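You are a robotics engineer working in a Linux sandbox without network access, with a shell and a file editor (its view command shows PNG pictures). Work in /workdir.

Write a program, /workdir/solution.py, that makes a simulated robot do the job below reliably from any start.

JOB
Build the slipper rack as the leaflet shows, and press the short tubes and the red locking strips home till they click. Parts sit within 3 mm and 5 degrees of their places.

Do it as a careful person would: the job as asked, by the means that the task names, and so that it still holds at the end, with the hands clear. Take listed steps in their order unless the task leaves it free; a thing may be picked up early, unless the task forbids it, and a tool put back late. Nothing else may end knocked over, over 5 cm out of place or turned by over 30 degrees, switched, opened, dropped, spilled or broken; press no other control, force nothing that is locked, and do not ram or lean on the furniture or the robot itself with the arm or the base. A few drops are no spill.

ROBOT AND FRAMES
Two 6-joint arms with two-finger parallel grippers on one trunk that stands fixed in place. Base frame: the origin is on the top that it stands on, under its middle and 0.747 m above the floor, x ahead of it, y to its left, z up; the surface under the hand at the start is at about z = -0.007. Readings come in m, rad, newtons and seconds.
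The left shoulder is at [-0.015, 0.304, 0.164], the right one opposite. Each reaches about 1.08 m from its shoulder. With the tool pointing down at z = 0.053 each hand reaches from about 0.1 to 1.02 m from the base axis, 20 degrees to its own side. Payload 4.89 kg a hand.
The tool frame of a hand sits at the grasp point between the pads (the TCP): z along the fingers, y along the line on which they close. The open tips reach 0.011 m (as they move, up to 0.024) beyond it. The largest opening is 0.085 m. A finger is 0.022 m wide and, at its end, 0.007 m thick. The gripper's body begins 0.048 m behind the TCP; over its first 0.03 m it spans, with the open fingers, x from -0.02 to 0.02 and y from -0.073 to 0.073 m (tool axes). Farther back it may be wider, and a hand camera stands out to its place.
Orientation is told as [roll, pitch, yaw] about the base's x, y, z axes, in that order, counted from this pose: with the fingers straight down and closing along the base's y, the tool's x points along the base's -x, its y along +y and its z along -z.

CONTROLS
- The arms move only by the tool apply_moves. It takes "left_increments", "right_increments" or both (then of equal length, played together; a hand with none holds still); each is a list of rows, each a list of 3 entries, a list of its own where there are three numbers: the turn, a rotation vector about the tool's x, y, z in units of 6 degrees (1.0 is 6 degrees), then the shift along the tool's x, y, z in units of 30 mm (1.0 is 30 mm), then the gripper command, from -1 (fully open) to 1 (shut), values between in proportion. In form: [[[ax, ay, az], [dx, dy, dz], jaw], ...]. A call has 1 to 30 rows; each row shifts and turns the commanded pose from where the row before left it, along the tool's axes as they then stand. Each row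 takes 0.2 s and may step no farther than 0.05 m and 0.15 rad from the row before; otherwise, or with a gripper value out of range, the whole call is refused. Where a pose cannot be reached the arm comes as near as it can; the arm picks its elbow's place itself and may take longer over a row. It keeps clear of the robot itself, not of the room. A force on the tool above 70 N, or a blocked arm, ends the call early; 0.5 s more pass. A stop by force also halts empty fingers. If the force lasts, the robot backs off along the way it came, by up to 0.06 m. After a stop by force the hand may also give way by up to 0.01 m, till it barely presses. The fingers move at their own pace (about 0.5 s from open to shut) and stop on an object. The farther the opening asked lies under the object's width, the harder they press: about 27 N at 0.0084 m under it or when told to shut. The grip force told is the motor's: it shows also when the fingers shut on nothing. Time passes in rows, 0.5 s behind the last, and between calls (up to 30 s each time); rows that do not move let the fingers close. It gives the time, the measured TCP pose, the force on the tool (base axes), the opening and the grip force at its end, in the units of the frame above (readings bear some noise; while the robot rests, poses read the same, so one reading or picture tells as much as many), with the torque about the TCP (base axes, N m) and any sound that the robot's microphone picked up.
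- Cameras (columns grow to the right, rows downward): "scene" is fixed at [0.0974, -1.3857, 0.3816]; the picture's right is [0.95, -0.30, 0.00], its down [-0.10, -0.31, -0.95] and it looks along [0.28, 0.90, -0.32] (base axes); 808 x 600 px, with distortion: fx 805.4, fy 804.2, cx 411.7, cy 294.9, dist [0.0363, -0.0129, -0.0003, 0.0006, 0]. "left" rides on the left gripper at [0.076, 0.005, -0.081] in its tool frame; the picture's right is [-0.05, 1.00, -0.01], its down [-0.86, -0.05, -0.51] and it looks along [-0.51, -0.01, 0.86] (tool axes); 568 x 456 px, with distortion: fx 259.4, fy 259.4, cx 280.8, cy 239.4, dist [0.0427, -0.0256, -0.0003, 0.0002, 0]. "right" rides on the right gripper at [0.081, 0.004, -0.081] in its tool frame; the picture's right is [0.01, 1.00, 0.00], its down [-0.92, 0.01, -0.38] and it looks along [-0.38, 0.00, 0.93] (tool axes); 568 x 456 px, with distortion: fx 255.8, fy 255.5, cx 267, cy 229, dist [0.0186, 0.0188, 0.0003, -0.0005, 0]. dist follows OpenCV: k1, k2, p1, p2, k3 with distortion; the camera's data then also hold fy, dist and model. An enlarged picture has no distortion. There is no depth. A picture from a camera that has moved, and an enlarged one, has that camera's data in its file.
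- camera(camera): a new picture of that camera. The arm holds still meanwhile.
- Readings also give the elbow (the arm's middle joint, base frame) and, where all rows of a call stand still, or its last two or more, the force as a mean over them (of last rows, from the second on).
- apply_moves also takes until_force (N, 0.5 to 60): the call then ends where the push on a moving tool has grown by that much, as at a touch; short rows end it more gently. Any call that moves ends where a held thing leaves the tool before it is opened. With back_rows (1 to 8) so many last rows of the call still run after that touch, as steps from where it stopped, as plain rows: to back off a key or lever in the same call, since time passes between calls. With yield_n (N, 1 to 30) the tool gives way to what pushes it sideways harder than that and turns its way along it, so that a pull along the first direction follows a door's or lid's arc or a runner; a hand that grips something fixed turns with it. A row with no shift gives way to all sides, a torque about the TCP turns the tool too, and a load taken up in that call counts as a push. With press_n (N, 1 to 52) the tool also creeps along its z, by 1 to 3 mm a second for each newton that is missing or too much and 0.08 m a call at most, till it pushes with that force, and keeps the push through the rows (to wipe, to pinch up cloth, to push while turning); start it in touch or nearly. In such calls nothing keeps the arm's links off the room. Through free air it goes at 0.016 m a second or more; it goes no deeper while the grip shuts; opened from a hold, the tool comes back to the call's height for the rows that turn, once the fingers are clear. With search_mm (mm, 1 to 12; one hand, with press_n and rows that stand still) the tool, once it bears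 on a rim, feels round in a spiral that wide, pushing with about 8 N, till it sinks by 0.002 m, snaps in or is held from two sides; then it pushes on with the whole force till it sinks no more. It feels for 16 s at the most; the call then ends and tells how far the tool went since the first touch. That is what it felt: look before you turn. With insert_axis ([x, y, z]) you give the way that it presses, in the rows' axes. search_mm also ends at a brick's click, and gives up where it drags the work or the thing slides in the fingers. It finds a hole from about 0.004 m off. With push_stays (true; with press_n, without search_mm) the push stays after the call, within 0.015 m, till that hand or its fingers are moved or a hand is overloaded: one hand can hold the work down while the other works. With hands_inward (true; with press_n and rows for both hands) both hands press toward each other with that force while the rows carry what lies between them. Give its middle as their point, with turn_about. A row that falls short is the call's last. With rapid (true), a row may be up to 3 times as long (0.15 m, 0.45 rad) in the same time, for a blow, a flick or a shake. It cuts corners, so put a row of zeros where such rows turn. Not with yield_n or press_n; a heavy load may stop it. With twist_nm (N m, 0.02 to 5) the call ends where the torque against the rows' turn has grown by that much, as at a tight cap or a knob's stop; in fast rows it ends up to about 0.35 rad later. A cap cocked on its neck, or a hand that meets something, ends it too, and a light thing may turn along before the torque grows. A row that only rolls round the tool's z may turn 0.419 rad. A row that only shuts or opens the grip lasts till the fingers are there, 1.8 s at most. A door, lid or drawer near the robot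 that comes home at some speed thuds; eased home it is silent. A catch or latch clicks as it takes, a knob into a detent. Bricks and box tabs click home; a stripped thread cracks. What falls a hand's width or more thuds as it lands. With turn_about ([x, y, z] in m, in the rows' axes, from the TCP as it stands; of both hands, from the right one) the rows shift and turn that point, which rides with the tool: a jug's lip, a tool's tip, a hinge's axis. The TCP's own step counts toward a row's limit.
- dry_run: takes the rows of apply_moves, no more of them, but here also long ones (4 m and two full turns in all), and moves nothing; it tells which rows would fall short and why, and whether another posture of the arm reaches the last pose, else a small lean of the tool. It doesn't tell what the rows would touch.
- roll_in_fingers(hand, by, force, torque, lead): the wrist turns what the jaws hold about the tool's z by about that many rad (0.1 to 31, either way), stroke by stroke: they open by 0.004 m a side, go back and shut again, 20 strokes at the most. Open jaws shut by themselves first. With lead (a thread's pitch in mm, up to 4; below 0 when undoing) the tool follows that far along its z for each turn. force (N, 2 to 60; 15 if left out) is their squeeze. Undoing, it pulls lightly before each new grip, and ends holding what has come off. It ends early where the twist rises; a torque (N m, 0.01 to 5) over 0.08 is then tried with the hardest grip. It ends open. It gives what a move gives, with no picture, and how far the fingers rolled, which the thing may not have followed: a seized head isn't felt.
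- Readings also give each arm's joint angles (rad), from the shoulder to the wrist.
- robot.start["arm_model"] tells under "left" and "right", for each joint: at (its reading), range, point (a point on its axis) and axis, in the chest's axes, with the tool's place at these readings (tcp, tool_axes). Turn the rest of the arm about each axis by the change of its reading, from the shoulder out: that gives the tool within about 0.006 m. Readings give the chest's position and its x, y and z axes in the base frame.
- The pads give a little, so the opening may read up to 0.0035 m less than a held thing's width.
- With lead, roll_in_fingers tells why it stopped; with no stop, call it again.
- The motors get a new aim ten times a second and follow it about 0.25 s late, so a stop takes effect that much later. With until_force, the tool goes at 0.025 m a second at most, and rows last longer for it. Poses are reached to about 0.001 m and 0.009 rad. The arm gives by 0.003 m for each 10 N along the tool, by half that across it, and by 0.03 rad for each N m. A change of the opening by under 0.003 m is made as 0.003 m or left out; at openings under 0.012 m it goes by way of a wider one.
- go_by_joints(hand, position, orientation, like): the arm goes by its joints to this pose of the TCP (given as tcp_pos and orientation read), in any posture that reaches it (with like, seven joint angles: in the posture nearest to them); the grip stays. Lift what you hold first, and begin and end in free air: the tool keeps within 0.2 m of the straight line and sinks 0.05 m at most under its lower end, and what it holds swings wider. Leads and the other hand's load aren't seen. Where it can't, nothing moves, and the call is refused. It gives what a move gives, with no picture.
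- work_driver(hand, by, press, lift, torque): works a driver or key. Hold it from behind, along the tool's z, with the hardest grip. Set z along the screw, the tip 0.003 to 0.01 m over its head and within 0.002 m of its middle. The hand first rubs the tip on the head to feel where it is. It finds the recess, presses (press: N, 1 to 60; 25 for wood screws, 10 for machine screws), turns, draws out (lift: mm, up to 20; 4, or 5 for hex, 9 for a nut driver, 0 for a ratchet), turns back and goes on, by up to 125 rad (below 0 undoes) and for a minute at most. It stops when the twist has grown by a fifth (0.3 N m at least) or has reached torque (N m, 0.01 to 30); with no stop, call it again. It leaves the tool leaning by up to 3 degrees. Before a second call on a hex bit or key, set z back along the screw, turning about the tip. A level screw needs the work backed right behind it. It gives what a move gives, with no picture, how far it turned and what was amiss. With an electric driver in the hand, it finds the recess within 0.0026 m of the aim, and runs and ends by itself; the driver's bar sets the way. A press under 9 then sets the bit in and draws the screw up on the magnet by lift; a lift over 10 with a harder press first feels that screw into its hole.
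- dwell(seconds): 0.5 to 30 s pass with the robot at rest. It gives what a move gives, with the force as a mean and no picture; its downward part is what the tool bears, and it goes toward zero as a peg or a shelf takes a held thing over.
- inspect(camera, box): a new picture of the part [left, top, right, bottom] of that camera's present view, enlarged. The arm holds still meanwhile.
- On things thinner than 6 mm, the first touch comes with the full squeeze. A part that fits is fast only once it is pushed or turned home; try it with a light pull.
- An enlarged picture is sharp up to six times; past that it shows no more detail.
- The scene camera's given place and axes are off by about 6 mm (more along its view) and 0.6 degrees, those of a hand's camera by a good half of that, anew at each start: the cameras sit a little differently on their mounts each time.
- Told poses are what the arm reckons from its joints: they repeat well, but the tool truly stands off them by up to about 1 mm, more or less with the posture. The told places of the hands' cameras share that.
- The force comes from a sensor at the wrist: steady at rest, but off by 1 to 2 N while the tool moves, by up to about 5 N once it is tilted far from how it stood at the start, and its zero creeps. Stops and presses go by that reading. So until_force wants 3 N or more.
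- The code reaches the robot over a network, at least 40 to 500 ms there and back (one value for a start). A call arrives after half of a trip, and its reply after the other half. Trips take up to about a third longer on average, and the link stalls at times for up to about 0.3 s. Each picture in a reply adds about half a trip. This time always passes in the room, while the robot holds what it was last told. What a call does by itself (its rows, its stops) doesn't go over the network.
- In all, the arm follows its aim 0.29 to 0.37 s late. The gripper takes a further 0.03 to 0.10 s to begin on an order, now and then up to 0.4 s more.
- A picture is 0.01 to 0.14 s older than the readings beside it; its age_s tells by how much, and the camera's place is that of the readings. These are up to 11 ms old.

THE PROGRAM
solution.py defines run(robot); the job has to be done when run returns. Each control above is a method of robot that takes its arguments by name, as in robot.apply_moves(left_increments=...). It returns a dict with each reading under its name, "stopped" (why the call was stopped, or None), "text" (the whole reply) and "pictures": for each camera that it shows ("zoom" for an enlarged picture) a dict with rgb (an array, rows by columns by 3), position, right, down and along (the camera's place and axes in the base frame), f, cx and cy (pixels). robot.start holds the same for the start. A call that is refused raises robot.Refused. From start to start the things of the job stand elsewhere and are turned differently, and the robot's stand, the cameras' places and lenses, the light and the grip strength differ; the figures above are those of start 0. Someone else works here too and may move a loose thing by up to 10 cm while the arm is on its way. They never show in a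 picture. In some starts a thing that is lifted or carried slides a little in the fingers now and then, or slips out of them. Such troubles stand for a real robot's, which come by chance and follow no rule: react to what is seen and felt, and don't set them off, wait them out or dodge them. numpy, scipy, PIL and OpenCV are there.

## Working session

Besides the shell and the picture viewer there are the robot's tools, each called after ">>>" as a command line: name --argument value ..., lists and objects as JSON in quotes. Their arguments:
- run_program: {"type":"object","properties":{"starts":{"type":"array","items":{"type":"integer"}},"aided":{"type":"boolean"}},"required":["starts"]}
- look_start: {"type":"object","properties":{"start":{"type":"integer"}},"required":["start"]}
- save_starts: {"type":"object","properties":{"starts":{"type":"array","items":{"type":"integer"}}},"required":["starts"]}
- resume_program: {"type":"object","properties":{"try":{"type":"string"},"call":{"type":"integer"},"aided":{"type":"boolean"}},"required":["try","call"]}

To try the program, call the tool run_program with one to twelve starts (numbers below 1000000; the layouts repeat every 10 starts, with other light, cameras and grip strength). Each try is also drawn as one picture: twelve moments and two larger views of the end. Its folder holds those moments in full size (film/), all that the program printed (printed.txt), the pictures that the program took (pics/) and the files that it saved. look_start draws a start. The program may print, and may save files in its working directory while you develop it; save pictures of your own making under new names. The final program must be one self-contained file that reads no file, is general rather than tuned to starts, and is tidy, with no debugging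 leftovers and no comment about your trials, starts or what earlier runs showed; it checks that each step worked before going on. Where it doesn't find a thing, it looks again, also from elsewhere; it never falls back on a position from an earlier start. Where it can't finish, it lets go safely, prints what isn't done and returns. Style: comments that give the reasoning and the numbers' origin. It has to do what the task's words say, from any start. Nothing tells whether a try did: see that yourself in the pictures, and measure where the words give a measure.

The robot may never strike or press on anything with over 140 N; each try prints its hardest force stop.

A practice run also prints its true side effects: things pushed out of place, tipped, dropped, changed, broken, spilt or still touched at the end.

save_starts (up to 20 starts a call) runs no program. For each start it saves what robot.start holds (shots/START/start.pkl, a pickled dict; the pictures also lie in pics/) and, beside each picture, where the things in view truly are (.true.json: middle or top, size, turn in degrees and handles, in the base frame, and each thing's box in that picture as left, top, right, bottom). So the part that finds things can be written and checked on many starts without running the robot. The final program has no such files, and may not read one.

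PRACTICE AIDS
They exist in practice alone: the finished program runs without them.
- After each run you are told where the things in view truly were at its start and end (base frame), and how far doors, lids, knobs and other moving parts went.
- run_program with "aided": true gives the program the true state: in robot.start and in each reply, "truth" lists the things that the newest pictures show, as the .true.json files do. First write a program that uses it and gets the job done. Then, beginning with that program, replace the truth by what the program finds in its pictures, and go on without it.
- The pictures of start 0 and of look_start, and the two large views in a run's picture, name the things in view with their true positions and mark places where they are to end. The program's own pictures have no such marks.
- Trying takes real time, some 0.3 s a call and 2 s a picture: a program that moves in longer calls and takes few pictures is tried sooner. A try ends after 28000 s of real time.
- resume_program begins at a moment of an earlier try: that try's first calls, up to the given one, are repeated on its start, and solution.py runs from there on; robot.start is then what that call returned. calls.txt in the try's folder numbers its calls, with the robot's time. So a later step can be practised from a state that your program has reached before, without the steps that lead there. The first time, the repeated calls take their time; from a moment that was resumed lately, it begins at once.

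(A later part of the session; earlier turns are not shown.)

```bash
cd /workdir; cat dev/p4.py; cat dev/x_log.py dev/build.sh
```

```text
# ------------------------------------------------------------------------- looking and travelling

CRUISE = 0.26   # hand and load travel above this; the tallest things on the bench are bottles of 0.23
ON_BENCH = (0.01, 0.01, 0, 0, 0, 0.05)                   # how far a pose is in doubt
ASKEW = (0.01, 0.01, 0.0007, 0.003, 0.003, 0.05)         # also by the arm's own error in its present posture
IN_HAND = (0.004, 0.0005, 0.002, 0.003, 0.02, 0.003)     # the pads leave a part free in their plane only
IN_RACK = (0.002, 0.002, 0.002, 0.02, 0.02, 0.02)


class Workplace:
    """Keeps track of the things on the bench, and takes the right hand safely among them."""

    def __init__(self, robot):
        self.robot, self.hand, self.arm, self.mount = robot, Hand(robot, "right"), Arm(robot.start), Mount()
        self.things, self.base, self.floor = [], None, -0.007
        self.load = self.hold = None   # the part in the hand, and the tool's pose in its frame

    def every(self, kind):
        return [thing for thing in self.things if thing.kind == kind]

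    def besides(self, *left_out):
        return [thing for thing in self.things if thing not in left_out]

    def move(self, thing, pose):
        """Notes a thing's new pose; what stands in it has moved along."""
        for other in self.things:
            if other.on is thing:
                other.pose = pose @ inv(thing.pose) @ other.pose
        thing.pose = pose

    def load_balls(self):
        return self.load.at(inv(self.hold)).balls() if self.load else np.zeros((0, 4))

    def room(self, poses, *touched):
        return self.arm.room(poses, self.hand.opening or self.hand.read("grip_width"), self.besides(self.load, *touched),
                             self.floor, self.load_balls())

    def route(self, start, goal):
        """The path up, across and down with the most room, the lower and shorter if it has enough."""
        balls = np.vstack([hand_balls(self.hand.opening), self.load_balls()])
        lifts = [self.floor + CRUISE - (apply(pose, balls[:, :3])[:, 2] - balls[:, 3]).min() for pose in (start, goal)]
        options = []
        for extra, bow in itertools.product((0, 0.06, 0.12), (0, 0.08, 0.16)):
            first, last = (raised(pose, max(lift + extra, 0)) for pose, lift in zip((start, goal), lifts))
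            stances = np.linspace(*self.arm.stances([first, last]), 40)
            stances[:, 1] += bow * np.sin(np.linspace(0, np.pi, 40))   # swings a long load wide of the arm
            across = list(self.arm.poses(stances))
            options.append((self.room(across), line(start, first) + across + line(last, goal)))
            if options[-1][0] > COMFORT:
                break
        return max(options, key=lambda option: round(option[0], 3))[1]

    def travel(self, goal):
        """Takes the hand to a pose if there is a free way. Gives whether there was."""
        start = self.hand.aim
        near = length((goal - start)[:2, 3]) < 0.1 and length(offset(start, goal)[3:]) < 0.6
        path = line(start, goal)
        if not near or self.room(path) < 0.9 * min(self.room([start, goal]), COMFORT):
            path = self.route(start, goal)
        if self.room(path) < min(0, self.room([start]) - 0.001) or not self.hand.reaches(path):
            return False
        self.hand.follow(path, 0.03 if self.load else 0.04)
        return True

    def look(self):
        picture = self.robot.camera(camera="right")["pictures"]["right"]
        view = View(picture, camera_pose(picture) @ inv(self.arm.camera), self.hand.read("grip_width"), self.mount)
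        if self.load:
            self.load.pose = view.tool @ inv(self.hold)
        return view

    def look_at(self, spot, height, yaw=0.0, slant=0.0):
        """A view of a spot (x, y) on the bench in a list, empty if the hand can't get there. The spot
        comes to lie a little above the picture's middle, clear of the fingers."""
        tilt = np.arctan2(-self.arm.camera[0, 2], self.arm.camera[2, 2]) - 0.17
        for outward, higher in ((0, 0), (0.06, 0.03), (0.14, 0.06)):
            eye = [*spot[:2], self.floor] + (height + higher) * (Z - np.tan(slant) * turn(Z, yaw)[:3, 0])
            pose = (flat(*eye + outward * X, yaw) @ turn(Y, tilt - slant) @ DOWN @ shift(*-self.arm.camera[:3, 3]))
            if self.room([pose]) > 0 and self.travel(pose):
                return [self.look()]
        return []

    def track(self, thing, views, freedom=ON_BENCH):
        """Refits a thing near where it was. Gives whether it is there."""
        bars = [bar for bar in self.every("bar") if bar.on is thing]
        if thing is self.base:
            self.move(thing, flat(*thing.pose[:2, 3], self.floor, yaw_of(thing.pose)))
            freedom = ASKEW
        best, best_pose = 0.55, None
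        for step in (shift(), shift(0.004), shift(-0.004), shift(0, 0.004), shift(0, -0.004)):
            trial = thing.at(step @ thing.pose)
            share = fit(views, trial, freedom, self.besides(thing, thing.on, *bars), (0.005, 0.003, 0.002, 0.001),
                        [bar.at(step @ bar.pose) for bar in bars]).max()
            if share > best + 0.03:
                best, best_pose = share, trial.pose
            if share > 0.9:
                break
        if best_pose is not None:
            self.move(thing, best_pose)
        return best_pose is not None

    def sightings(self, thing, views, window, yaws, count=4):
        """Things like this one within the window that are none of the others, the plainest first."""
        found = []
        for _, pose in scan(views, thing, window, yaws, count):
            trial = thing.at(pose)
            share = fit(views, trial, ON_BENCH, (), (0.008, 0.005, 0.003, 0.002, 0.001)).max()
            if share > 0.6:
                found.append((share + scores(views, trial, trial.pose[None], 0)[0], trial))
        known = [other for other in self.every(thing.kind) if other is not thing]
        fresh = []
        for _, trial in sorted(found, key=lambda pair: -pair[0]):
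            if gaps(trial.pose[None, :3, 3], 0, known + fresh)[0] > 0.004:
                fresh.append(trial)
        return fresh

    def locate(self, thing, yaw=0.0):
        """Looks for a thing from above, as someone may have moved it by 10 cm; if need be, again
        from other sides. Gives whether it was found."""
        x, y = thing.pose[:2, 3]
        for height, way, slant in ((0.38, yaw, 0), (0.46, 0, 0.1), (0.46, 1.5, 0.2), (0.46, -1.5, 0.2)):
            views = self.look_at((x, y), height, way, slant)
            if views and thing is self.base and self.track(thing, views):
                return True
            found = views and self.sightings(thing, views, (x - 0.13, x + 0.13, y - 0.13, y + 0.13), spread(0.8, 0.025))
            if found:
                self.move(thing, found[0].pose)
                return True
        return False

    def take_stock(self, views):
        """Finds everything else in the views, once the base is known. Gives whether all is there."""
        k, (x, y) = self.base.scale, self.base.pose[:2, 3]
        self.things, bench = [self.base], (0.05, 0.6, -1.05, 0.15)
        for kind, number, window, turns in (("holder", 1, bench, 1.6), ("rest", 1, bench, 1.6), ("bar", 2, bench, np.pi),
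                                            ("strip", 2, bench, 1.6),
                                            ("leaflet", 1, (x + 0.11, x + 0.35, y - 0.3, y + 0.3), 0.4)):
            found = self.sightings(Thing(kind, shift(z=self.floor), k), views, window, spread(turns, 0.025), 8)[:number]
            self.things += found
        for holder in self.every("holder"):
            self.things += [Thing("post", holder.pose @ shift(i * HOLDER_PITCH * k, 0, (HOLDER_FLOOR + POST_HALF) * k)
                                  @ UPRIGHT, k, holder) for i in (-1.5, -0.5, 0.5, 1.5)]
        for rest in self.every("rest"):
            self.things += [Thing("tube", rest.pose @ shift(0, i * REST_PITCH * k, REST_TOP * k), k, rest)
                            for i in range(-2, 3)]
        return len(self.things) == 17

    def survey(self):
        """Finds the kit. The base, seen from many sides, also tells the kit's scale, the bench's
        height and how the camera truly sits."""
        self.hand.go(raised(self.hand.aim, max(0.36 - self.hand.aim[2, 3], 0)))
        for attempt in range(3):
            views = [view for y in (-0.8, -0.6, -0.37, -0.1)
                     for view in self.look_at((0.3 + 0.03 * attempt, y + 0.04 * attempt), 0.46, 0, 0.05)]
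            (_, pose), k = max(((scan(views[-3:], Thing("base", shift(z=self.floor), k), (0.15, 0.55, -0.6, -0.15),
                                      spread(0.8, 0.03))[0], k) for k in np.arange(0.88, 1.13, 0.03)),
                               key=lambda option: option[0][0])
            self.base = Thing("base", pose, k)
            reaches = (0.012, 0.008, 0.005, 0.003, 0.002, 0.001, 0.001)
            fit(views[-3:], self.base, (0.02, 0.02, 0.005, 0, 0, 0.1), (), reaches, calibrate=True)
            self.floor = self.base.pose[2, 3]
            self.take_stock(views)
            slanted = [view for yaw, slant in ((1.57, 0.4), (1.57, -0.2), (-1.57, 0.5), (-1.57, -0.2))
                       for view in self.look_at(self.base.pose[:2, 3] + [0.03, 0], 0.41, yaw, slant)]
            shares = fit(views[-3:] + slanted, self.base, (0.02, 0.02, 0.02, 0, 0, 0.1), self.every("post"), reaches,
                         calibrate=True)
            self.floor = self.base.pose[2, 3]
            if len(slanted) > 2 and shares.min() > 0.6 and self.take_stock(views):
                return
            self.mount.error = np.eye(4)
        raise Trouble("not all of the kit was found")


# -------------------------------------------------------------------------------------- building

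CLEAR = 0.07   # this far over a grasp, the fingers are clear of the part and the camera sees it
TOUCH = 8      # N; well over the sensor's 2 N of error in motion, well under what makes the grip slip
PRESS = 58     # N; clicks take up to 49 N, and the arm stops by itself at 70 N


class Builder(Workplace):
    def push_leaflet(self, distance):
        """Pushes the leaflet back with both finger tips, low down so that it doesn't tip."""
        leaflet, hand = self.every("leaflet")[0], self.hand
        hand.open_to(0.085)
        for height, tilt in itertools.product((0.045, 0.06, 0.08), (0, 0.2)):
            touch = leaflet.pose @ shift(height * np.tan(LEAFLET_LEAN), 0, height) @ turn(Y, tilt) @ DOWN @ shift(0.011, 0, -0.011)
            start, end = (shift(*leaflet.pose[:3, 0] * way) @ touch for way in (-0.008, distance))
            if self.room(line(start, end), leaflet) > 0.01 and self.travel(raised(start, 0.03)):
                hand.feel([start], TOUCH)
                hand.feel([end], 2 * TOUCH)
                hand.go(raised(hand.aim, 0.04))
                self.move(leaflet, leaflet.pose @ shift(distance))
                return

    def make_room(self):
        """Slides the base out of the shoulder housing's sweep."""
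        base, hand, leaflet = self.base, self.hand, self.every("leaflet")[0]
        site, push = choose_site(base, leaflet, self.besides(base, leaflet), self.arm.shoulder)
        if push:
            self.push_leaflet(push)
        for _ in range(3):
            way = offset(base.pose, site)
            if length(way[:3]) + SOCKET_Y * abs(way[5]) < 0.005:
                return
            self.grip(base, site)
            hand.feel([site @ inv(base.pose) @ hand.aim], 2 * TOUCH)
            self.release()
            if not self.track(base, [self.look()]) and not self.locate(base, self.tool_yaw(hand.aim)):
                raise Trouble("the base was lost from sight")
        raise Trouble("the base didn't slide")

    @staticmethod
    def tool_yaw(pose):
        return np.arctan2(-pose[0, 1], pose[1, 1])

    def plan(self, part, goal):
        """The easiest grasp that the controller agrees to."""
        verdicts = {}
        for _, hold, start, end in grasps(self.arm, part, goal, self.besides(part), self.floor):
            for pose in (start @ hold, end @ hold):
                if pose.tobytes() not in verdicts:
                    verdicts[pose.tobytes()] = self.hand.reaches(self.route(self.hand.aim, pose))
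                if not verdicts[pose.tobytes()]:
                    break
            else:
                return hold, inv(part.pose) @ start, inv(goal) @ end
        raise Trouble(f"no grasp of a {part.kind} is within reach")

    def grip(self, part, goal):
        """Shuts the fingers on a part so that it can be taken to the goal. Gives the turn of the goal
        that suits the hold."""
        hand = self.hand
        for _ in range(5):
            hold, same, suited = self.plan(part, goal)
            hand.opening = approach_width(part)
            above = raised(part.pose @ same @ hold, CLEAR)
            # Steel shows faint edges, so a tube is placed by the stand that it is in.
            if self.travel(above) and self.track(part.on or part, [view := self.look()]):
                grasp = part.pose @ same @ hold @ inv(view.tool) @ hand.aim
                if (not hand.feel([raised(grasp, CLEAR - 0.008), grasp], TOUCH)
                        and abs(hand.open_to(0) - WIDTH[part.kind] * part.scale) < 0.004):
                    self.load, self.hold = part, hold
                    part.pose, part.on = part.pose @ same, None
                    return suited
                hand.open_to(approach_width(part))
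                hand.go(above)
            hand.opening = 0.085
            if not self.locate(part.on or part, self.tool_yaw(hand.aim)):
                raise Trouble(f"a {part.kind} was not found")
        raise Trouble(f"a {part.kind} could not be gripped")

    def release(self):
        hand, part = self.hand, self.load
        self.move(part, hand.pose @ inv(self.hold))
        self.load = None
        hand.open_to(approach_width(part))
        hand.go(raised(hand.aim, CLEAR), 0.02)

    def press(self, clicks):
        """Pushes down harder and harder till the count of clicks is reached. Gives whether it was."""
        hand, start = self.hand, self.hand.pose[2, 3]
        while hand.snaps < clicks and hand.read("wrist_force")[2] < PRESS - 4 and hand.pose[2, 3] > start - 0.05:
            # The arm gives by 3 mm for 10 N.
            hand.feel([raised(hand.aim, -0.0045)], max(PRESS - hand.read("wrist_force")[2], 4), 0.0016)
        hand.relax()
        return hand.snaps >= clicks

    def gauge(self, view):
        """Measures how the part sits in the fingers."""
        part = self.load
        share = fit([view], part, IN_HAND if part.kind != "tube" else (0.004, 0.0005, 0.0003, 0, 0.002, 0.003))[0]
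        self.hold = inv(part.pose) @ view.tool
        return share > 0.4

    def height_over(self, goal):
        """How far the hand is above where it would be with its load at the goal."""
        return (self.hand.pose - goal @ self.hold)[2, 3]

    def lower_tube(self, goal, grip):
        """A long tube has under 1 mm of play at each end. So its far end goes in first, a little short
        of the notch's wall; then it is drawn toward that wall till the near end drops in too."""
        hand, k = self.hand, self.load.scale
        goal = goal @ (roll := turn(X, -np.arctan2(goal[2, 1], goal[2, 2])))
        grip, lift = inv(roll) @ grip, NOTCH_DEPTH * k + 0.002
        slanted = shift(z=lift / 2) @ turn(Y, lift / (2 * TUBE_HALF * k))
        path = [goal @ shift(-0.003, 0, lift) @ slanted @ grip, goal @ shift(-0.003) @ slanted @ grip]
        for inward in np.arange(0, 0.005, 0.001):
            hand.feel(path + [goal @ shift(inward) @ slanted @ grip, goal @ shift(inward, 0, -0.005) @ grip], TOUCH, 0.003)
            if self.height_over(goal @ inv(roll)) < 0.004:
                return
            hand.go(raised(hand.aim, 0.004), rest=0)
            path = []

    def set_in(self, slot):
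        """Lowers the load into its place, told in the base's frame. Gives whether it went in."""
        part, hand, base = self.load, self.hand, self.base
        engagement = ENGAGEMENT[part.kind] * part.scale
        for _ in range(6):
            if not self.travel(raised(base.pose @ slot @ self.hold, engagement + 0.018)):
                raise Trouble(f"there is no way to the place of a {part.kind}")
            view = self.look()
            self.gauge(view)
            self.track(base, [view])
            goal, grip = base.pose @ slot, inv(part.pose) @ hand.aim
            error = offset(part.pose, raised(goal, engagement + 0.018))
            if length(error[:3]) + 0.1 * length(error[3:]) > 0.005:
                continue
            if part.kind == "tube":
                self.lower_tube(goal, grip)
            else:
                hand.feel([raised(goal, height) @ grip for height in (engagement + 0.01, -0.006)], TOUCH, 0.003)
            if self.height_over(goal) < (0.007 if part.kind == "strip" else 0.004):
                return True
            hand.go(raised(goal, engagement + 0.01) @ grip, 0.01, 0)
        return False

    def build_in(self, kind, slot):
        hand, base = self.hand, self.base
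        part = [thing for thing in self.every(kind) if thing.on is not base][0]
        slot = slot @ self.grip(part, base.pose @ slot)
        hand.go(raised(hand.aim, 0.045), 0.015, rest=0)
        clicks = hand.snaps
        if not self.set_in(slot):
            raise Trouble(f"a {kind} didn't go in")
        if kind == "post" and not self.press(clicks + 1):
            raise Trouble("a post didn't click")
        self.release()
        view = self.look()
        self.track(base, [view])
        self.track(part, [view], IN_RACK)
        part.pose, part.on = base.pose @ slot, base
        if kind == "strip":
            hand.open_to(0)
            for along in (0, SOCKET_X, -SOCKET_X):
                touch = base.pose @ slot @ shift(along * part.scale, 0, STRIP_TOP * part.scale + TIP) @ DOWN
                if self.travel(raised(touch, 0.015)):
                    hand.feel([raised(touch, -0.005)], TOUCH, 0.002)
                    self.press(hand.snaps + 1)
                    hand.go(raised(touch, 0.04))
                    self.track(part.at(part.pose), [self.look()], IN_RACK)

    def open_places(self):
        """The places that no part is built into yet, in building order."""
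        built = [(inv(self.base.pose) @ thing.pose)[:3, 3] for thing in self.things if thing.on is self.base]
        return [place for place in rack_parts(self.base.at(np.eye(4)))
                if all(length(place.pose[:3, 3] - spot) > 0.005 for spot in built)]

    def build(self):
        self.survey()
        self.make_room()
        for place in self.open_places():
            self.build_in(place.kind, place.pose)
        self.look_at(self.base.pose[:2, 3], 0.46)


def park_left(robot):
    """The left hand starts over the long tubes; it goes up and to its own side."""
    left = Hand(robot, "left")
    up = raised(left.aim, max(0.38 - left.aim[2, 3], 0))
    left.follow(line(left.aim, up) + line(up, shift(0.42, 0.33, 0.4) @ DOWN))


def run(robot):
    try:
        park_left(robot)
        Builder(robot).build()
    except Trouble as trouble:
        print("Not done:", trouble)


# ---- dev hooks
import pickle, time, traceback, sys
np.set_printoptions(precision=4, suppress=True, linewidth=200)
LOG=[];FITS=[];PICS={};STATE={};CUR={'n':0,'B':None,'truth':None}
def log(*a): LOG.append('%3d '%CUR['n']+' '.join(str(x) for x in a))
def mm(v): return '['+' '.join('%.1f'%(x*1000) for x in np.ravel(v))+']'
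TN={'bar':'side bar','strip':'locking strip','holder':'tube holder','rest':'tube rest','tube':'long tube','post':'short tube','leaflet':'leaflet','base':'slipper rack base'}
def terr(th):
    c=[t for t in CUR['truth'] or [] if t['name']==TN[th.kind]]
    if not c: return ''
    p=apply(th.pose,np.array([{'base':(0,0,.02),'bar':(0,0,.02),'strip':(0,0,.006),'holder':(0,0,.013),'rest':(0,0,.009),'leaflet':(.0965/th.scale,0,.1325/th.scale)}.get(th.kind,(0,0,0))])*th.scale)[0]
    t=min(c,key=lambda t:length(p-t['centre']));return 'TRUE-ERR '+mm(p-t['centre'])+(' tilt %s'%t['tilt'] if t.get('tilt') and th.kind!='tube' else ' dz %.0f'%(1000*np.diff(t['foot_top_z'])[0]) if th.kind=='tube' else '')
class Spy:
    def __init__(s,r): s.r=r;s.start=r.start;s.Refused=r.Refused
    def __getattr__(s,name):
        f=getattr(s.r,name)
        def g(**k):
            CUR['n']+=1
            r=f(**k)
            if name in('camera','inspect'): CUR['truth']=r.get('truth')
            if name=='dry_run' and 'right hand would fall short' in r: log('DRY',str(r['right hand would fall short'])[:150])
            if name=='apply_moves':
                h=[t for t in r['text'].splitlines() if t.startswith('heard')]
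                if h or r['stopped'] or 'until_force' in k: log('  mv',mm(r['right_tcp_pos']),'F',np.round(r['right_wrist_force'],1),'T',np.round(r['right_ft_torque'],2),'w',mm(r['right_grip_width']),h or '',(r['stopped'] or '')[:60])
            return r
        return g
_vi=View.__init__
def _v(self,picture,tool,opening,mount):
    _vi(self,picture,tool,opening,mount);self.n=CUR['n'];PICS[self.n]=(tool,float(opening))
View.__init__=_v
_fit=fit
def fit(views,thing,freedom,others=(),*a,**k):
    p=thing.pose;r=_fit(views,thing,freedom,others,*a,**k);who=sys._getframe(1).f_code.co_name
    if who!='sightings':
        log('  fit',who,thing.kind,r.round(2),mm(offset(p,thing.pose)),terr(thing),'prior '+terr(thing.at(p))[9:] if who=='gauge' else '')
        FITS.append(dict(n=[v.n for v in views],who=who,kind=thing.kind,k=thing.scale,before=p,after=thing.pose,mount=views[0].mount.error,freedom=freedom,others=[(o.kind,o.pose) for o in others]))
    return r
def snapshot(B):
    ix=lambda t:None if t is None else B.things.index(t)
    d={k:v for k,v in B.__dict__.items() if k not in('robot','hand','arm','mount','things','base','load')}
    return dict(d=pickle.loads(pickle.dumps(d)),things=[{**t.__dict__,'on':ix(t.on)} for t in B.things],load=ix(B.load),mount=B.mount.error,hand={k:v for k,v in B.hand.__dict__.items() if k not in('robot','reply')},shoulder=B.arm.shoulder,camera=B.arm.camera,reply={k:v for k,v in B.hand.reply.items() if k not in('pictures','truth')})
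def wrap(cls,name,quiet=False):
    f=getattr(cls,name)
    def g(self,*a,**k):
        CUR['B']=self
        if name=='build_in': STATE[CUR['n']]=snapshot(self)
        d=' '.join(x.kind if isinstance(x,Thing) else x if isinstance(x,str) else mm(x[:3,3]) if getattr(x,'shape',0)==(4,4) else '' for x in a)
        p=a[0].pose if a and isinstance(a[0],Thing) else None
        if not quiet: log('>',name,d)
        r=f(self,*a,**k)
        if name=='plan': log('  hold',mm(r[0][:3,3]),'stance',self.arm.stances([a[0].pose@r[1]@r[0],a[1]@r[2]@r[0]]).round(2).tolist())
        elif name=='locate': log('  locate',d,r,mm(offset(p,a[0].pose)),terr(a[0]))
        elif name=='take_stock': log('  stock',r,[(t.kind,mm(t.pose[:2,3])) for t in self.things if t.on is None],'k %.4f'%self.base.scale,mm(self.floor))
        elif r is False or r is np.False_: log('  FAILED',name,d)
        return r
    setattr(cls,name,g)
for _n in ('push_leaflet','make_room','build_in','set_in','press'): wrap(Builder,_n)
for _n in ('plan','locate','travel','take_stock','track'): wrap(Builder,_n,True)
_run=run
def run(robot):
    t=time.time()
    try: _run(Spy(robot))
    except Exception: print(traceback.format_exc())
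    finally:
        open('log.txt','w').write('\n'.join(LOG)+'\n');pickle.dump(dict(fits=FITS,pics=PICS,state=STATE),open('log.pkl','wb'));print('calls',CUR['n'],'real %.0fs'%(time.time()-t))
#!/bin/bash
# build.sh [extra dev file]
cd /workdir; cat dev/p1.py dev/p2.py dev/p3.py dev/p3b.py dev/p4.py > solution.py
for f in "$@"; do cat $f >> solution.py; done
python3 -c "import ast;ast.parse(open('solution.py').read())"
```

```bash
cd /workdir; ls runs/012_start3 runs/012_start1; grep -n "build_in" runs/012_start3/log.txt; awk '/build_in strip/{f=1} f' runs/012_start3/log.txt | head -70 | cut -c1-200
```

```text
runs/012_start1:
calls.txt
film
film.png
pics
printed.txt
solution.py

runs/012_start3:
calls.txt
film
film.png
log.pkl
log.txt
pics
printed.txt
solution.py
14: 44 > build_in post [91.6 133.1 81.0]
31: 64 > build_in post [91.6 -133.1 81.0]
45: 82 > build_in post [-91.6 133.1 81.0]
60: 99 > build_in post [-91.6 -133.1 81.0]
77:120 > build_in bar [0.0 133.1 129.2]
87:137 > build_in bar [0.0 -133.1 129.2]
97:153 > build_in tube [65.6 0.0 156.2]
111:170 > build_in tube [32.8 0.0 156.2]
125:186 > build_in tube [0.0 0.0 156.2]
139:202 > build_in tube [-32.8 0.0 156.2]
157:218 > build_in tube [-65.6 0.0 156.2]
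171:234 > build_in strip [0.0 133.1 162.9]
3212:3281 > build_in strip [0.0 -133.1 162.9]
234 > build_in strip [0.0 133.1 162.9]
236   hold [-26.1 0.0 25.5] stance [[-1.49, 0.36, 0.09, 0.0, 1.57, 1.74], [0.11, 0.3, 0.26, -0.0, 1.57, 0.04]]
240   fit track strip [1.] [0.3 0.4 0.0 -0.0 0.0 3.3] TRUE-ERR [-0.5 -0.4 -0.8] 
241   mv [221.7 -765.7 14.5] F [-0.5  0.1  1.3] T [-0.02 -0.09  0.01] w [34.8]  
243 > set_in [-0.0 133.1 162.9]
247   fit gauge strip [1.] [0.5 -0.2 -0.0 0.1 0.8 0.2] TRUE-ERR [0.6 0.1 -0.6] tilt 1 prior [0.1 0.3 -0.6] tilt 1
247   fit track base [1.] [0.6 0.6 0.8 0.5 -0.5 -0.2] TRUE-ERR [0.9 -0.6 0.5] 
248   mv [339.4 -254.4 179.7] F [-1.6 -0.2  2.3] T [ 0.02 -0.19 -0.01] w [25.2]  stopped in row 11 (right hand): the force on the tool change
251   fit track base [0.87] [0.1 -0.7 0.4 1.7 -0.9 -1.1] TRUE-ERR [1.0 -1.3 0.2] 
251   fit track base [0.89] [-4.0 -0.0 0.6 -0.2 -0.6 -1.8] TRUE-ERR [0.9 -0.9 0.3] 
251   fit track base [0.86] [4.0 -0.9 0.4 1.1 -0.8 -1.5] TRUE-ERR [0.9 -1.2 0.2] 
251   fit track base [0.82] [-0.5 -3.3 1.2 -3.9 0.7 -1.9] TRUE-ERR [0.6 0.1 0.9] 
251   fit track base [0.87] [0.3 3.3 0.4 1.7 -1.0 -1.0] TRUE-ERR [1.0 -1.3 0.2] 
251   fit track strip [1.] [-0.1 -0.1 -0.0 -0.1 -5.7 -0.5] TRUE-ERR [0.9 -0.9 -1.0] 
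255   mv [366.9 -254.2 191.0] F [-1.4 -0.3  2. ] T [ 0.05 -0.16 -0.01] w [0.0]  stopped in row 11 (right hand): the force on the tool change
255 > press 
256   mv [366.6 -254.1 190.8] F [-0.8 -1.  11.2] T [ 0.02 -0.13 -0.01] w [0.0]  
257   mv [366.9 -253.9 190.7] F [-3.  -1.6 24.1] T [ 0.   -0.02  0.  ] w [0.0]  
258   mv [367.1 -253.8 190.6] F [-5.8 -2.4 35. ] T [ 0.    0.01 -0.02] w [0.0]  
259   mv [367.1 -254.0 190.5] F [-8.5 -3.2 44.9] T [ 0.04  0.06 -0.03] w [0.0]  
260   mv [366.7 -253.5 189.6] F [-11.3  -6.2  56.1] T [-0.08  0.2  -0.03] w [0.0] ['heard: snap'] 
263   fit track strip [1.] [0.1 1.3 -0.1 -2.5 -3.5 -1.3] TRUE-ERR [0.6 -0.5 -1.3] 
266   mv [457.7 -247.5 189.7] F [-0.8 -0.2  2.3] T [ 0.04 -0.1  -0.02] w [0.0]  stopped in row 11 (right hand): the force on the tool change
266 > press 
267   mv [457.9 -247.5 189.6] F [-3.1 -0.6 11.3] T [ 0.03 -0.08 -0.01] w [0.0]  
268   mv [458.1 -247.5 189.5] F [-5.8 -0.7 23.9] T [-0.02  0.03 -0.02] w [0.0]  
269   mv [458.4 -247.5 189.6] F [-6.6 -1.4 33.7] T [-0.05  0.1  -0.03] w [0.0]  
270   mv [458.3 -247.4 189.6] F [-7.7 -2.1 45.8] T [-0.06  0.2   0.  ] w [0.0]  
271   mv [459.2 -247.4 189.6] F [-8.5 -2.3 55.3] T [-0.04  0.34 -0.01] w [0.0]  
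272   FAILED press 
274   fit track strip [1.] [0.8 1.6 -0.1 -2.6 3.0 -1.2] TRUE-ERR [1.2 -0.1 -1.3] 
277   mv [275.4 -259.9 189.9] F [-1.3  0.4  3. ] T [-0.05 -0.18 -0.01] w [0.0]  stopped in row 11 (right hand): the force on the tool change
277 > press 
278   mv [275.5 -259.8 189.8] F [-4.2  0.4 12.6] T [-0.1  -0.25  0.01] w [0.0]  
279   mv [275.5 -259.7 189.7] F [-8.  -0.4 26.7] T [-0.08 -0.19 -0.03] w [0.0]  
280   mv [275.6 -259.6 189.7] F [-10.1  -1.   37.5] T [-0.05 -0.04  0.02] w [0.0]  
281   mv [275.8 -259.3 189.5] F [-13.5  -1.8  50.8] T [-0.08  0.05  0.03] w [0.0]  
282   mv [275.8 -259.4 189.6] F [-0.9  0.1  3.2] T [ 0.   -0.2   0.03] w [0.0]  stopped in row 3 (right hand): the force on the tool changed
283   mv [275.7 -259.4 189.5] F [-1.5  0.2 15.2] T [-0.06 -0.24 -0.02] w [0.0]  
284   mv [275.9 -259.4 189.5] F [-4.2 -0.4 25.7] T [-0.02 -0.2  -0.01] w [0.0]  
285   mv [276.0 -259.6 189.5] F [-6.   0.2 39.1] T [ 0.03 -0.04 -0.02] w [0.0]  
286   mv [276.0 -259.5 189.4] F [-8.7 -0.2 50. ] T [ 0.03  0.04 -0.03] w [0.0]  
287   mv [276.0 -259.4 189.6] F [-1.3 -0.3  3.3] T [ 0.03 -0.16  0.01] w [0.0]  stopped in row 3 (right hand): the force on the tool changed
288   mv [275.9 -259.7 189.5] F [-3.  -0.2 15.1] T [ 0.04 -0.08 -0.01] w [0.0]  
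289   mv [275.9 -259.8 189.5] F [-2.4  0.3 25.2] T [0.05 0.01 0.01] w [0.0]  
290   mv [276.0 -259.4 189.5] F [-6.7 -1.7 39. ] T [ 0.01  0.13 -0.04] w [0.0]  
291   mv [276.1 -259.6 189.4] F [-8.2 -0.1 49.7] T [ 0.01  0.21 -0.03] w [0.0]  
292   mv [276.0 -259.7 189.6] F [-0.8 -0.5  3.1] T [ 0.12 -0.12  0.  ] w [0.0]  stopped in row 3 (right hand): the force on the tool changed
293   mv [275.8 -259.7 189.5] F [-2.4 -1.2 14.7] T [ 0.12 -0.03 -0.02] w [0.0]  
294   mv [275.9 -259.5 189.5] F [-2.7 -1.9 25.1] T [ 0.04  0.05 -0.03] w [0.0]  
295   mv [276.1 -259.5 189.5] F [-5.9 -2.  38.8] T [ 0.06  0.17 -0.05] w [0.0]  
296   mv [276.2 -259.6 189.5] F [-8.3 -1.2 49.4] T [ 0.01  0.24 -0.06] w [0.0]  
297   mv [276.2 -259.5 189.6] F [-0.4  0.   2.3] T [ 0.02 -0.06 -0.01] w [0.0]  stopped in row 3 (right hand): the force on the tool changed
298   mv [275.6 -259.7 189.5] F [-0.6 -0.3 14.4] T [-0.02 -0.03 -0.02] w [0.0]  
299   mv [276.0 -259.6 189.5] F [-2.9 -1.1 25.2] T [-0.04  0.06 -0.02] w [0.0]  
300   mv [276.2 -259.8 189.5] F [-4.6  0.2 38.7] T [ 0.01  0.22 -0.02] w [0.0]  
301   mv [276.2 -259.3 189.5] F [-8.6 -2.6 49.6] T [ 0.02  0.27 -0.07] w [0.0]  
302   mv [276.3 -259.3 189.7] F [-1.  -0.3  2.4] T [ 0.03 -0.13  0.  ] w [0.0]  stopped in row 3 (right hand): the force on the tool changed
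303   mv [275.5 -259.6 189.8] F [ 0.  -0.1 14.4] T [-0.03 -0.02  0.  ] w [0.0]  
304   mv [275.9 -259.5 189.8] F [-2.9 -0.9 25.2] T [-0.09  0.08 -0.02] w [0.0]  
305   mv [276.1 -259.4 189.6] F [-5.8 -1.5 38.7] T [-0.07  0.13 -0.04] w [0.0]  
306   mv [276.3 -259.4 189.5] F [-8.8 -1.5 49.7] T [-0.09  0.27 -0.07] w [0.0]  
307   mv [275.7 -259.8 189.8] F [0.1 0.4 3.1] T [ 0.02 -0.14  0.01] w [0.0]  stopped in row 3 (right hand): the force on the tool changed
308   mv [275.5 -259.6 189.7] F [-0.7 -0.1 14.5] T [-0.04 -0.08 -0.01] w [0.0]  
309   mv [275.8 -259.5 189.7] F [-2.8 -1.  25.1] T [-0.05  0.02 -0.01] w [0.0]  
310   mv [276.1 -259.3 189.7] F [-5.8 -1.8 38.3] T [-0.05  0.05 -0.04] w [0.0]  
311   mv [276.4 -259.4 189.3] F [-8.5 -1.2 49.4] T [-0.13  0.25 -0.07] w [0.0]  
312   mv [276.4 -259.4 189.5] F [-0.8  0.4  2.3] T [-0.05 -0.08  0.  ] w [0.0]  stopped in row 3 (right hand): the force on the tool changed
313   mv [275.6 -259.6 189.5] F [ 0.1 -0.2 14.8] T [-0.02  0.02  0.  ] w [0.0]  
314   mv [275.9 -259.3 189.5] F [-2.2 -1.3 25.5] T [-0.03  0.04 -0.02] w [0.0]  
```

```bash
cd /workdir; sed -n 24,72p dev/p2.py
```

```text
def top_outlines():
    """The upper faces of the things that are found by them."""
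    inner, outer = SOCKET_Y - RAIL_HALF, SOCKET_Y + RAIL_HALF
    base = [stroke((0.078, outer, RAIL_TOP), (-0.078, outer, RAIL_TOP), 24)]
    for i in range(-2, 3):
        x = i * SLAT_PITCH + SLAT_HALF
        base.append(stroke((x, -inner, SLAT_TOP), (x, inner, SLAT_TOP), 14))
        if i < 2:
            base.append(stroke((x, inner, RAIL_TOP), (x + SLAT_PITCH - 2 * SLAT_HALF, inner, RAIL_TOP), 4))
    for x in (SOCKET_X, -SOCKET_X):
        base.append(arc((x, SOCKET_Y, SOCKET_TOP - 0.001), BORE_R, np.pi, -np.pi, 14))
        base.append(arc((x, SOCKET_Y, SOCKET_TOP - 0.0005), SOCKET_R, -np.pi, np.pi, 14))
    h, z = BAR_HALF, BAR_TOP
    bar = [stroke((BAR_BODY, h, z), (-BAR_BODY, h, z), 24), and_turned(arc((SOCKET_X, 0, z), h, -2.1, 2.1, 12))]
    stops = [-BAR_BODY] + [i * NOTCH_PITCH + a * NOTCH_HALF for i in range(-2, 3) for a in (-1, 1)] + [BAR_BODY]
    bar += [stroke((a, -h, z), (b, -h, z), 3) for a, b in zip(stops[::2], stops[1::2])]
    for a, b in zip(stops[1::2], stops[2::2]):
        path = [(a, -h, z), (a, NOTCH_WALL, z), (b, NOTCH_WALL, z), (b, -h, z)]
        bar += [stroke(p, q, 3) for p, q in zip(path, path[1:])]
    rest = [stroke((REST_X, (i + 0.17) * REST_PITCH, REST_TOP), (REST_X, (i + 0.83) * REST_PITCH, REST_TOP), 5)
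            for i in range(-2, 2)] + [stroke((0.065, REST_Y, 0.003), (-0.065, REST_Y, 0.003), 16)]
    rise = LEAFLET_FACE[:3, 2] * 0.12
    leaflet = [stroke(LEAFLET_HALF * Y, -LEAFLET_HALF * Y, 60),
               stroke(-LEAFLET_HALF * Y, rise - LEAFLET_HALF * Y, 10),
               stroke(rise + LEAFLET_HALF * Y, LEAFLET_HALF * Y, 10)]
    return {"base": and_turned(*base), "bar": np.vstack(bar), "rest": and_turned(*rest),
            "leaflet": np.vstack(leaflet)}


TOP_OUTLINES = top_outlines()
CHANNEL = {"base": "white", "bar": "white", "leaflet": "red", "strip": "red", "rest": "red",
           "holder": "red", "post": "steel", "tube": "steel"}


def rod_outline(half, radius, eyes):
    """A rod along x, from each eye: its two flanks and the rims of its ends as far as they show."""
    toward = unit(eyes * [0, 1, 1])[:, None]
    side = np.cross(toward, X)
    along, angles = np.linspace(-0.95, 0.95, 30)[:, None] * half * X, np.linspace(-0.9, 0.9, 7)[:, None]
    pieces = []
    for sign in (1, -1):
        pieces.append((along - sign * radius * side, sign * X, True))
        for bulge, shows in ((toward, True), (-toward, sign * eyes[:, :1] > half + 0.02)):
            pieces.append((sign * (half - ROUNDING) * X
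                           + (radius - ROUNDING) * (np.cos(angles) * bulge + np.sin(angles) * side),
                           np.cos(angles) * side - np.sin(angles) * bulge, shows))
    pieces = [(points, run + 0 * points, np.broadcast_to(shows, points.shape[:2])) for points, run, shows in pieces]
    return [np.concatenate(column, 1) for column in zip(*pieces)]
```

```bash
cd /workdir; sed -n '3200,$p' runs/012_start3/log.txt | cut -c1-200; grep -c heard runs/012_start3/log.txt; grep heard runs/012_start3/log.txt | cut -c1-200; head -5 runs/012_start1/calls.txt; cat runs/012_start1/printed.txt | head; ls runs/012_start3/pics | tail -12; du -sh runs
```

```text
3274   mv [276.3 -258.8 150.9] F [-10.4  -0.6  49.4] T [-0.52 -0.02 -0.03] w [0.0]  
3275   mv [275.8 -258.6 150.5] F [1.5 1.4 0.2] T [-0.18  0.22 -0.02] w [0.0]  stopped in row 3 (right hand): the force on the tool changed
3276   mv [274.9 -259.2 147.0] F [0.2 1.3 3.6] T [-0.24  0.17 -0.03] w [0.0]  
3277   mv [274.5 -259.2 142.2] F [0.3 1.2 1.5] T [-0.19  0.17 -0.02] w [0.0]  
3278   mv [275.4 -258.9 137.5] F [0.4 1.5 2.5] T [-0.24  0.18 -0.02] w [0.0]  
3279   FAILED press 
3281   fit track strip [0.1] [0.0 1.7 0.1 -1.7 1.1 -12.5] TRUE-ERR [-28.5 3.8 -1.0] 
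3281   fit track strip [0.15] [0.0 1.8 -0.2 -2.2 -1.5 -15.2] TRUE-ERR [-24.5 4.0 -1.4] 
3281   fit track strip [0.1] [-0.1 1.2 -0.1 -1.4 -0.9 -9.5] TRUE-ERR [-32.6 3.4 -1.3] 
3281   fit track strip [0.15] [0.0 -0.8 0.0 0.9 0.2 5.6] TRUE-ERR [-28.4 5.3 -1.1] 
3281   fit track strip [0.15] [1.1 -0.6 0.4 0.3 4.1 6.3] TRUE-ERR [-27.3 -2.4 -0.8] 
3281   FAILED track strip  
3281 > build_in strip [0.0 -133.1 162.9]
3283   hold [-26.1 0.0 25.5] stance [[-1.65, 0.39, 0.09, 0.0, 1.57, 1.82], [-0.65, 0.34, 0.26, -0.0, 1.57, 2.42]]
3287   fit track strip [1.] [-0.0 0.8 0.0 0.0 0.0 -1.8] TRUE-ERR [-0.2 -0.4 -0.8] 
3288   mv [162.7 -820.8 14.4] F [1.3 1.3 0.8] T [-0.18  0.18  0.  ] w [34.8]  
3290 > set_in [0.0 -133.1 162.9]
3293   fit gauge strip [1.] [-1.2 -0.1 0.1 0.0 3.6 1.3] TRUE-ERR [-0.5 -0.4 -1.0] tilt 1 prior [-1.7 -0.6 -1.1] tilt 1
3293   fit track base [0.29] [-2.6 -0.4 -0.0 -0.0 -0.1 -26.0] TRUE-ERR [-20.6 2.1 -0.3] 
3293   fit track base [0.29] [-1.9 -0.5 -0.1 -0.0 0.2 -20.5] TRUE-ERR [-15.9 2.1 -0.4] 
3293   fit track base [0.42] [-1.4 -0.7 0.0 0.0 -0.1 -28.1] TRUE-ERR [-23.4 1.9 -0.2] 
3293   fit track base [0.23] [-2.4 -0.3 -0.0 -0.0 0.2 -23.8] TRUE-ERR [-20.4 6.2 -0.3] 
3293   fit track base [0.35] [-3.0 -0.5 -0.0 0.1 0.3 -30.0] TRUE-ERR [-21.0 -2.0 -0.3] 
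3293   FAILED track base 
3296   fit gauge strip [1.] [-0.0 -0.0 -0.0 -0.0 0.3 -0.2] TRUE-ERR [-0.4 0.0 -1.0] tilt 1 prior [-0.4 0.0 -1.0] tilt 1
3296   fit track base [0.35] [-2.1 -1.4 0.0 -0.1 -0.1 -18.2] TRUE-ERR [-20.0 1.2 -0.2] 
3296   fit track base [0.24] [-2.1 -0.2 -0.1 -0.0 -0.0 -22.8] TRUE-ERR [-16.1 2.4 -0.3] 
3296   fit track base [0.37] [-0.6 -1.1 0.0 -0.0 0.1 -20.5] TRUE-ERR [-22.5 1.6 -0.2] 
3296   fit track base [0.37] [-2.2 0.3 0.0 0.1 0.2 -20.8] TRUE-ERR [-20.2 6.9 -0.2] 
3296   fit track base [0.43] [-1.9 2.3 0.1 0.1 0.1 -11.3] TRUE-ERR [-20.0 0.8 -0.2] 
3296   FAILED track base 
3299   fit gauge strip [1.] [-0.0 -0.0 -0.0 -0.0 -0.6 -0.3] TRUE-ERR [-0.4 0.1 -1.0] tilt 1 prior [-0.4 0.0 -1.0] tilt 1
3299   fit track base [0.29] [-1.7 -0.7 -0.1 -0.1 -0.2 -24.7] TRUE-ERR [-19.7 1.9 -0.3] 
3299   fit track base [0.3] [-2.3 -0.2 -0.1 0.1 -0.1 -22.4] TRUE-ERR [-16.3 2.4 -0.4] 
3299   fit track base [0.41] [-1.2 -0.3 0.1 -0.2 -0.6 -31.9] TRUE-ERR [-23.2 2.3 -0.1] 
3299   fit track base [0.35] [-2.1 0.4 0.0 0.2 -0.1 -18.7] TRUE-ERR [-20.2 7.0 -0.2] 
3299   fit track base [0.34] [-1.9 1.9 0.0 0.1 0.1 -7.4] TRUE-ERR [-20.1 0.5 -0.2] 
3299   FAILED track base 
3302   fit gauge strip [1.] [0.0 -0.0 -0.1 -0.0 0.8 -0.2] TRUE-ERR [-0.4 0.0 -1.1] tilt 1 prior [-0.4 0.0 -1.0] tilt 1
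3302   fit track base [0.29] [-2.1 -0.5 -0.1 -0.1 -0.4 -24.8] TRUE-ERR [-20.1 2.1 -0.3] 
3302   fit track base [0.3] [-3.0 -0.9 -0.0 -0.2 -0.3 -20.8] TRUE-ERR [-17.0 1.6 -0.3] 
3302   fit track base [0.34] [-0.4 -1.4 -0.0 -0.2 -0.3 -18.3] TRUE-ERR [-22.3 1.3 -0.3] 
3302   fit track base [0.33] [-2.2 -1.4 -0.1 -0.0 0.1 -22.8] TRUE-ERR [-20.1 5.1 -0.3] 
3302   fit track base [0.34] [-2.1 1.8 0.1 0.1 -0.1 -7.9] TRUE-ERR [-20.3 0.4 -0.1] 
3302   FAILED track base 
3305   fit gauge strip [1.] [-0.0 -0.0 0.1 -0.0 0.2 -0.3] TRUE-ERR [-0.4 0.1 -1.0] tilt 1 prior [-0.4 0.1 -1.1] tilt 1
3305   fit track base [0.35] [-2.0 -0.7 -0.0 -0.1 -0.4 -23.7] TRUE-ERR [-20.0 1.9 -0.3] 
3305   fit track base [0.3] [-2.0 -0.8 -0.1 0.0 -0.0 -16.0] TRUE-ERR [-16.0 1.8 -0.3] 
3305   fit track base [0.36] [-0.6 -1.2 0.1 -0.2 -0.3 -21.9] TRUE-ERR [-22.5 1.5 -0.2] 
3305   fit track base [0.32] [-2.3 0.1 -0.1 0.1 0.1 -23.5] TRUE-ERR [-20.3 6.7 -0.3] 
3305   fit track base [0.38] [-2.5 2.6 -0.0 0.1 0.2 -10.6] TRUE-ERR [-20.7 1.2 -0.3] 
3305   FAILED track base 
3308   fit gauge strip [1.] [0.0 0.0 -0.0 -0.0 -0.4 -0.3] TRUE-ERR [-0.4 0.1 -1.0] tilt 1 prior [-0.4 0.1 -1.0] tilt 1
3308   fit track base [0.38] [-2.3 -0.5 -0.1 0.2 0.2 -22.1] TRUE-ERR [-20.3 2.1 -0.3] 
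3308   fit track base [0.31] [-1.6 -0.9 -0.1 -0.0 0.1 -13.7] TRUE-ERR [-15.5 1.7 -0.4] 
3308   fit track base [0.37] [-0.5 -1.7 0.0 -0.2 -0.6 -14.6] TRUE-ERR [-22.5 1.0 -0.2] 
3308   fit track base [0.36] [-2.2 0.5 0.2 0.8 0.1 -20.5] TRUE-ERR [-20.3 7.0 -0.1] 
3308   fit track base [0.4] [-1.8 2.2 0.1 -0.0 -0.4 -14.3] TRUE-ERR [-20.0 0.8 -0.1] 
3308   FAILED track base 
3308   FAILED set_in [0.0 -133.1 162.9]
5
 60   mv [452.6 -247.4 111.0] F [-5.6 -1.9 22. ] T [0.09 0.07 0.  ] w [15.2] ['heard: snap'] 
 78   mv [472.8 -513.3 111.3] F [-4.   1.  21.2] T [ 0.23 -0.04  0.  ] w [15.2] ['heard: snap'] 
 95   mv [271.3 -261.0 112.0] F [-0.7 -0.3 -0.8] T [ 0.07 -0.14  0.  ] w [15.2] ['heard: snap'] stopped in row 17 (right hand): the force on the tool change
116   mv [289.3 -527.4 111.9] F [-3.9  2.3 23.9] T [ 0.25 -0.2   0.01] w [15.2] ['heard: snap'] 
260   mv [366.7 -253.5 189.6] F [-11.3  -6.2  56.1] T [-0.08  0.2  -0.03] w [0.0] ['heard: snap'] 
1 4.5 s apply_moves
2 7.0 s apply_moves
3 7.1 s dry_run
4 9.8 s apply_moves
5 9.9 s camera
3377_right.json
3377_right.png
3380_right.json
3380_right.png
3383_right.json
3383_right.png
3386_right.json
3386_right.png
3389_right.json
3389_right.png
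3392_right.json
3392_right.png
267M	runs
```

```bash
cd /workdir; sed -n '235,290p' runs/012_start1/calls.txt | cut -c1-220; cat dev/resume.py dev/v.py dev/ed.py
```

```text
235 493.6 s apply_moves
236 495.7 s apply_moves
237 495.8 s dry_run
238 502.6 s apply_moves
239 509.3 s apply_moves
240 511.6 s apply_moves
241 511.7 s camera
242 516.0 s apply_moves
243 517.1 s apply_moves
244 519.6 s apply_moves
245 519.6 s camera
246 520.2 s dry_run
247 520.3 s dry_run
248 520.4 s dry_run
249 526.1 s apply_moves
250 526.2 s camera
251 530.0 s apply_moves
252 531.1 s apply_moves
253 533.2 s apply_moves
254 533.3 s dry_run
255 540.0 s apply_moves
256 544.1 s apply_moves
257 544.2 s camera
258 546.9 s apply_moves
259 548.0 s apply_moves
260 550.5 s apply_moves
261 550.6 s camera
262 551.8 s apply_moves
263 551.9 s dry_run
264 554.0 s apply_moves
265 556.7 s apply_moves
266 558.0 s apply_moves
267 559.4 s apply_moves
268 561.3 s apply_moves
269 563.4 s apply_moves
270 563.5 s camera
271 563.6 s dry_run
272 565.9 s apply_moves
273 568.7 s apply_moves
274 570.0 s apply_moves
275 571.3 s apply_moves
276 572.6 s apply_moves
277 573.9 s apply_moves
278 575.4 s apply_moves
279 576.7 s apply_moves
280 578.0 s apply_moves
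281 579.4 s apply_moves
282 580.7 s apply_moves
283 582.1 s apply_moves
284 583.4 s apply_moves
285 584.7 s apply_moves
286 586.0 s apply_moves
287 587.3 s apply_moves
288 588.8 s apply_moves
289 590.1 s apply_moves
290 591.4 s apply_moves
# resume.py run call  -> builds solution.py that goes on from the saved state
import pickle,sys,os,base64
L=pickle.load(open(f'/workdir/runs/{sys.argv[1]}/log.pkl','rb'))
if len(sys.argv)<3: print(list(L['state']));sys.exit()
n=int(sys.argv[2])
open('/workdir/tmp/x_res.py','w').write(f'''
import base64
_S=pickle.loads(base64.b64decode({base64.b64encode(pickle.dumps(L['state'][n]))!r}));CUR['n']={n}
def _init(self,robot):
    self.__dict__.update(_S['d']);self.robot=robot;self.hand=Hand.__new__(Hand);self.hand.__dict__.update(_S['hand']);self.hand.robot=robot
    self.hand.reply=_S.get('reply') or robot.start
    self.arm=Arm.__new__(Arm);self.arm.shoulder=_S['shoulder'];self.arm.camera=_S['d']['camera'] if 'camera' in _S['d'] else _S['camera']
    self.mount=Mount();self.mount.error=_S['mount'];self.things=[Thing(t['kind'],t['pose'],t['scale']) for t in _S['things']]
    for t,d in zip(self.things,_S['things']): t.on=None if d['on'] is None else self.things[d['on']]
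    self.base=self.things[0];self.load=None
    if 'right_tcp_pos' not in self.hand.reply: self.hand.send([self.hand.aim])
_init0=Builder.__init__
Builder.__init__=_init;Builder.survey=Builder.make_room=lambda self:None
def park_left(robot): pass
''')
os.system('/workdir/dev/build.sh dev/x_log.py tmp/x_res.py '+' '.join(sys.argv[3:]))
exec(open('/workdir/dev/t0.py').read())
def loadrun(run):
    return pickle.load(open(f'/workdir/runs/{run}/log.pkl','rb'))
def getview(run,L,n,mount=None):
    F=sorted(glob.glob(f'/workdir/runs/{run}/pics/*.png'),key=lambda g:int(g.split('/')[-1].split('_')[0]));f=F[len(F)-len(L['pics'])+list(L['pics']).index(n)]
    p=json.load(open(f[:-4]+'.json'));p['rgb']=cv2.imread(f)[...,::-1].copy();m=Mount()
    m.error=L['fits'][-1]['mount'] if mount is None else mount
    v=View(p,*L['pics'][n],m);v.raw=p['rgb'];v.n=n;return v
if __name__=='__main__':
    # v.py run cols zoom n n n   (negative n: no overlay)
    run=sys.argv[1];L=loadrun(run);ims=[]
    for n in map(int,sys.argv[4:]):
        v=getview(run,L,abs(n));im=draw(v,[Thing(f['kind'],f['after'],f['k']) for f in L['fits'] if n in f['n']],float(sys.argv[3]));cv2.putText(im,str(n),(3,14),0,.5,(0,255,255));ims.append(im)
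    show(ims,int(sys.argv[2]))
class F:
    def __init__(s,n): s.n='/workdir/dev/'+n;s.t=open(s.n).read()
    def sub(s,a,b):
        assert a in s.t,a
        s.t=s.t.replace(a,b);return s.save()
    def between(s,a,b,new):
        i=s.t.index(a);j=s.t.index(b,i) if b else len(s.t);s.t=s.t[:i]+new+s.t[j:];return s.save()
    def save(s): open(s.n,'w').write(s.t);return s
p1,p2,p3,p3b,p4,xl=map(F,('p1.py','p2.py','p3.py','p3b.py','p4.py','x_log.py'))
```

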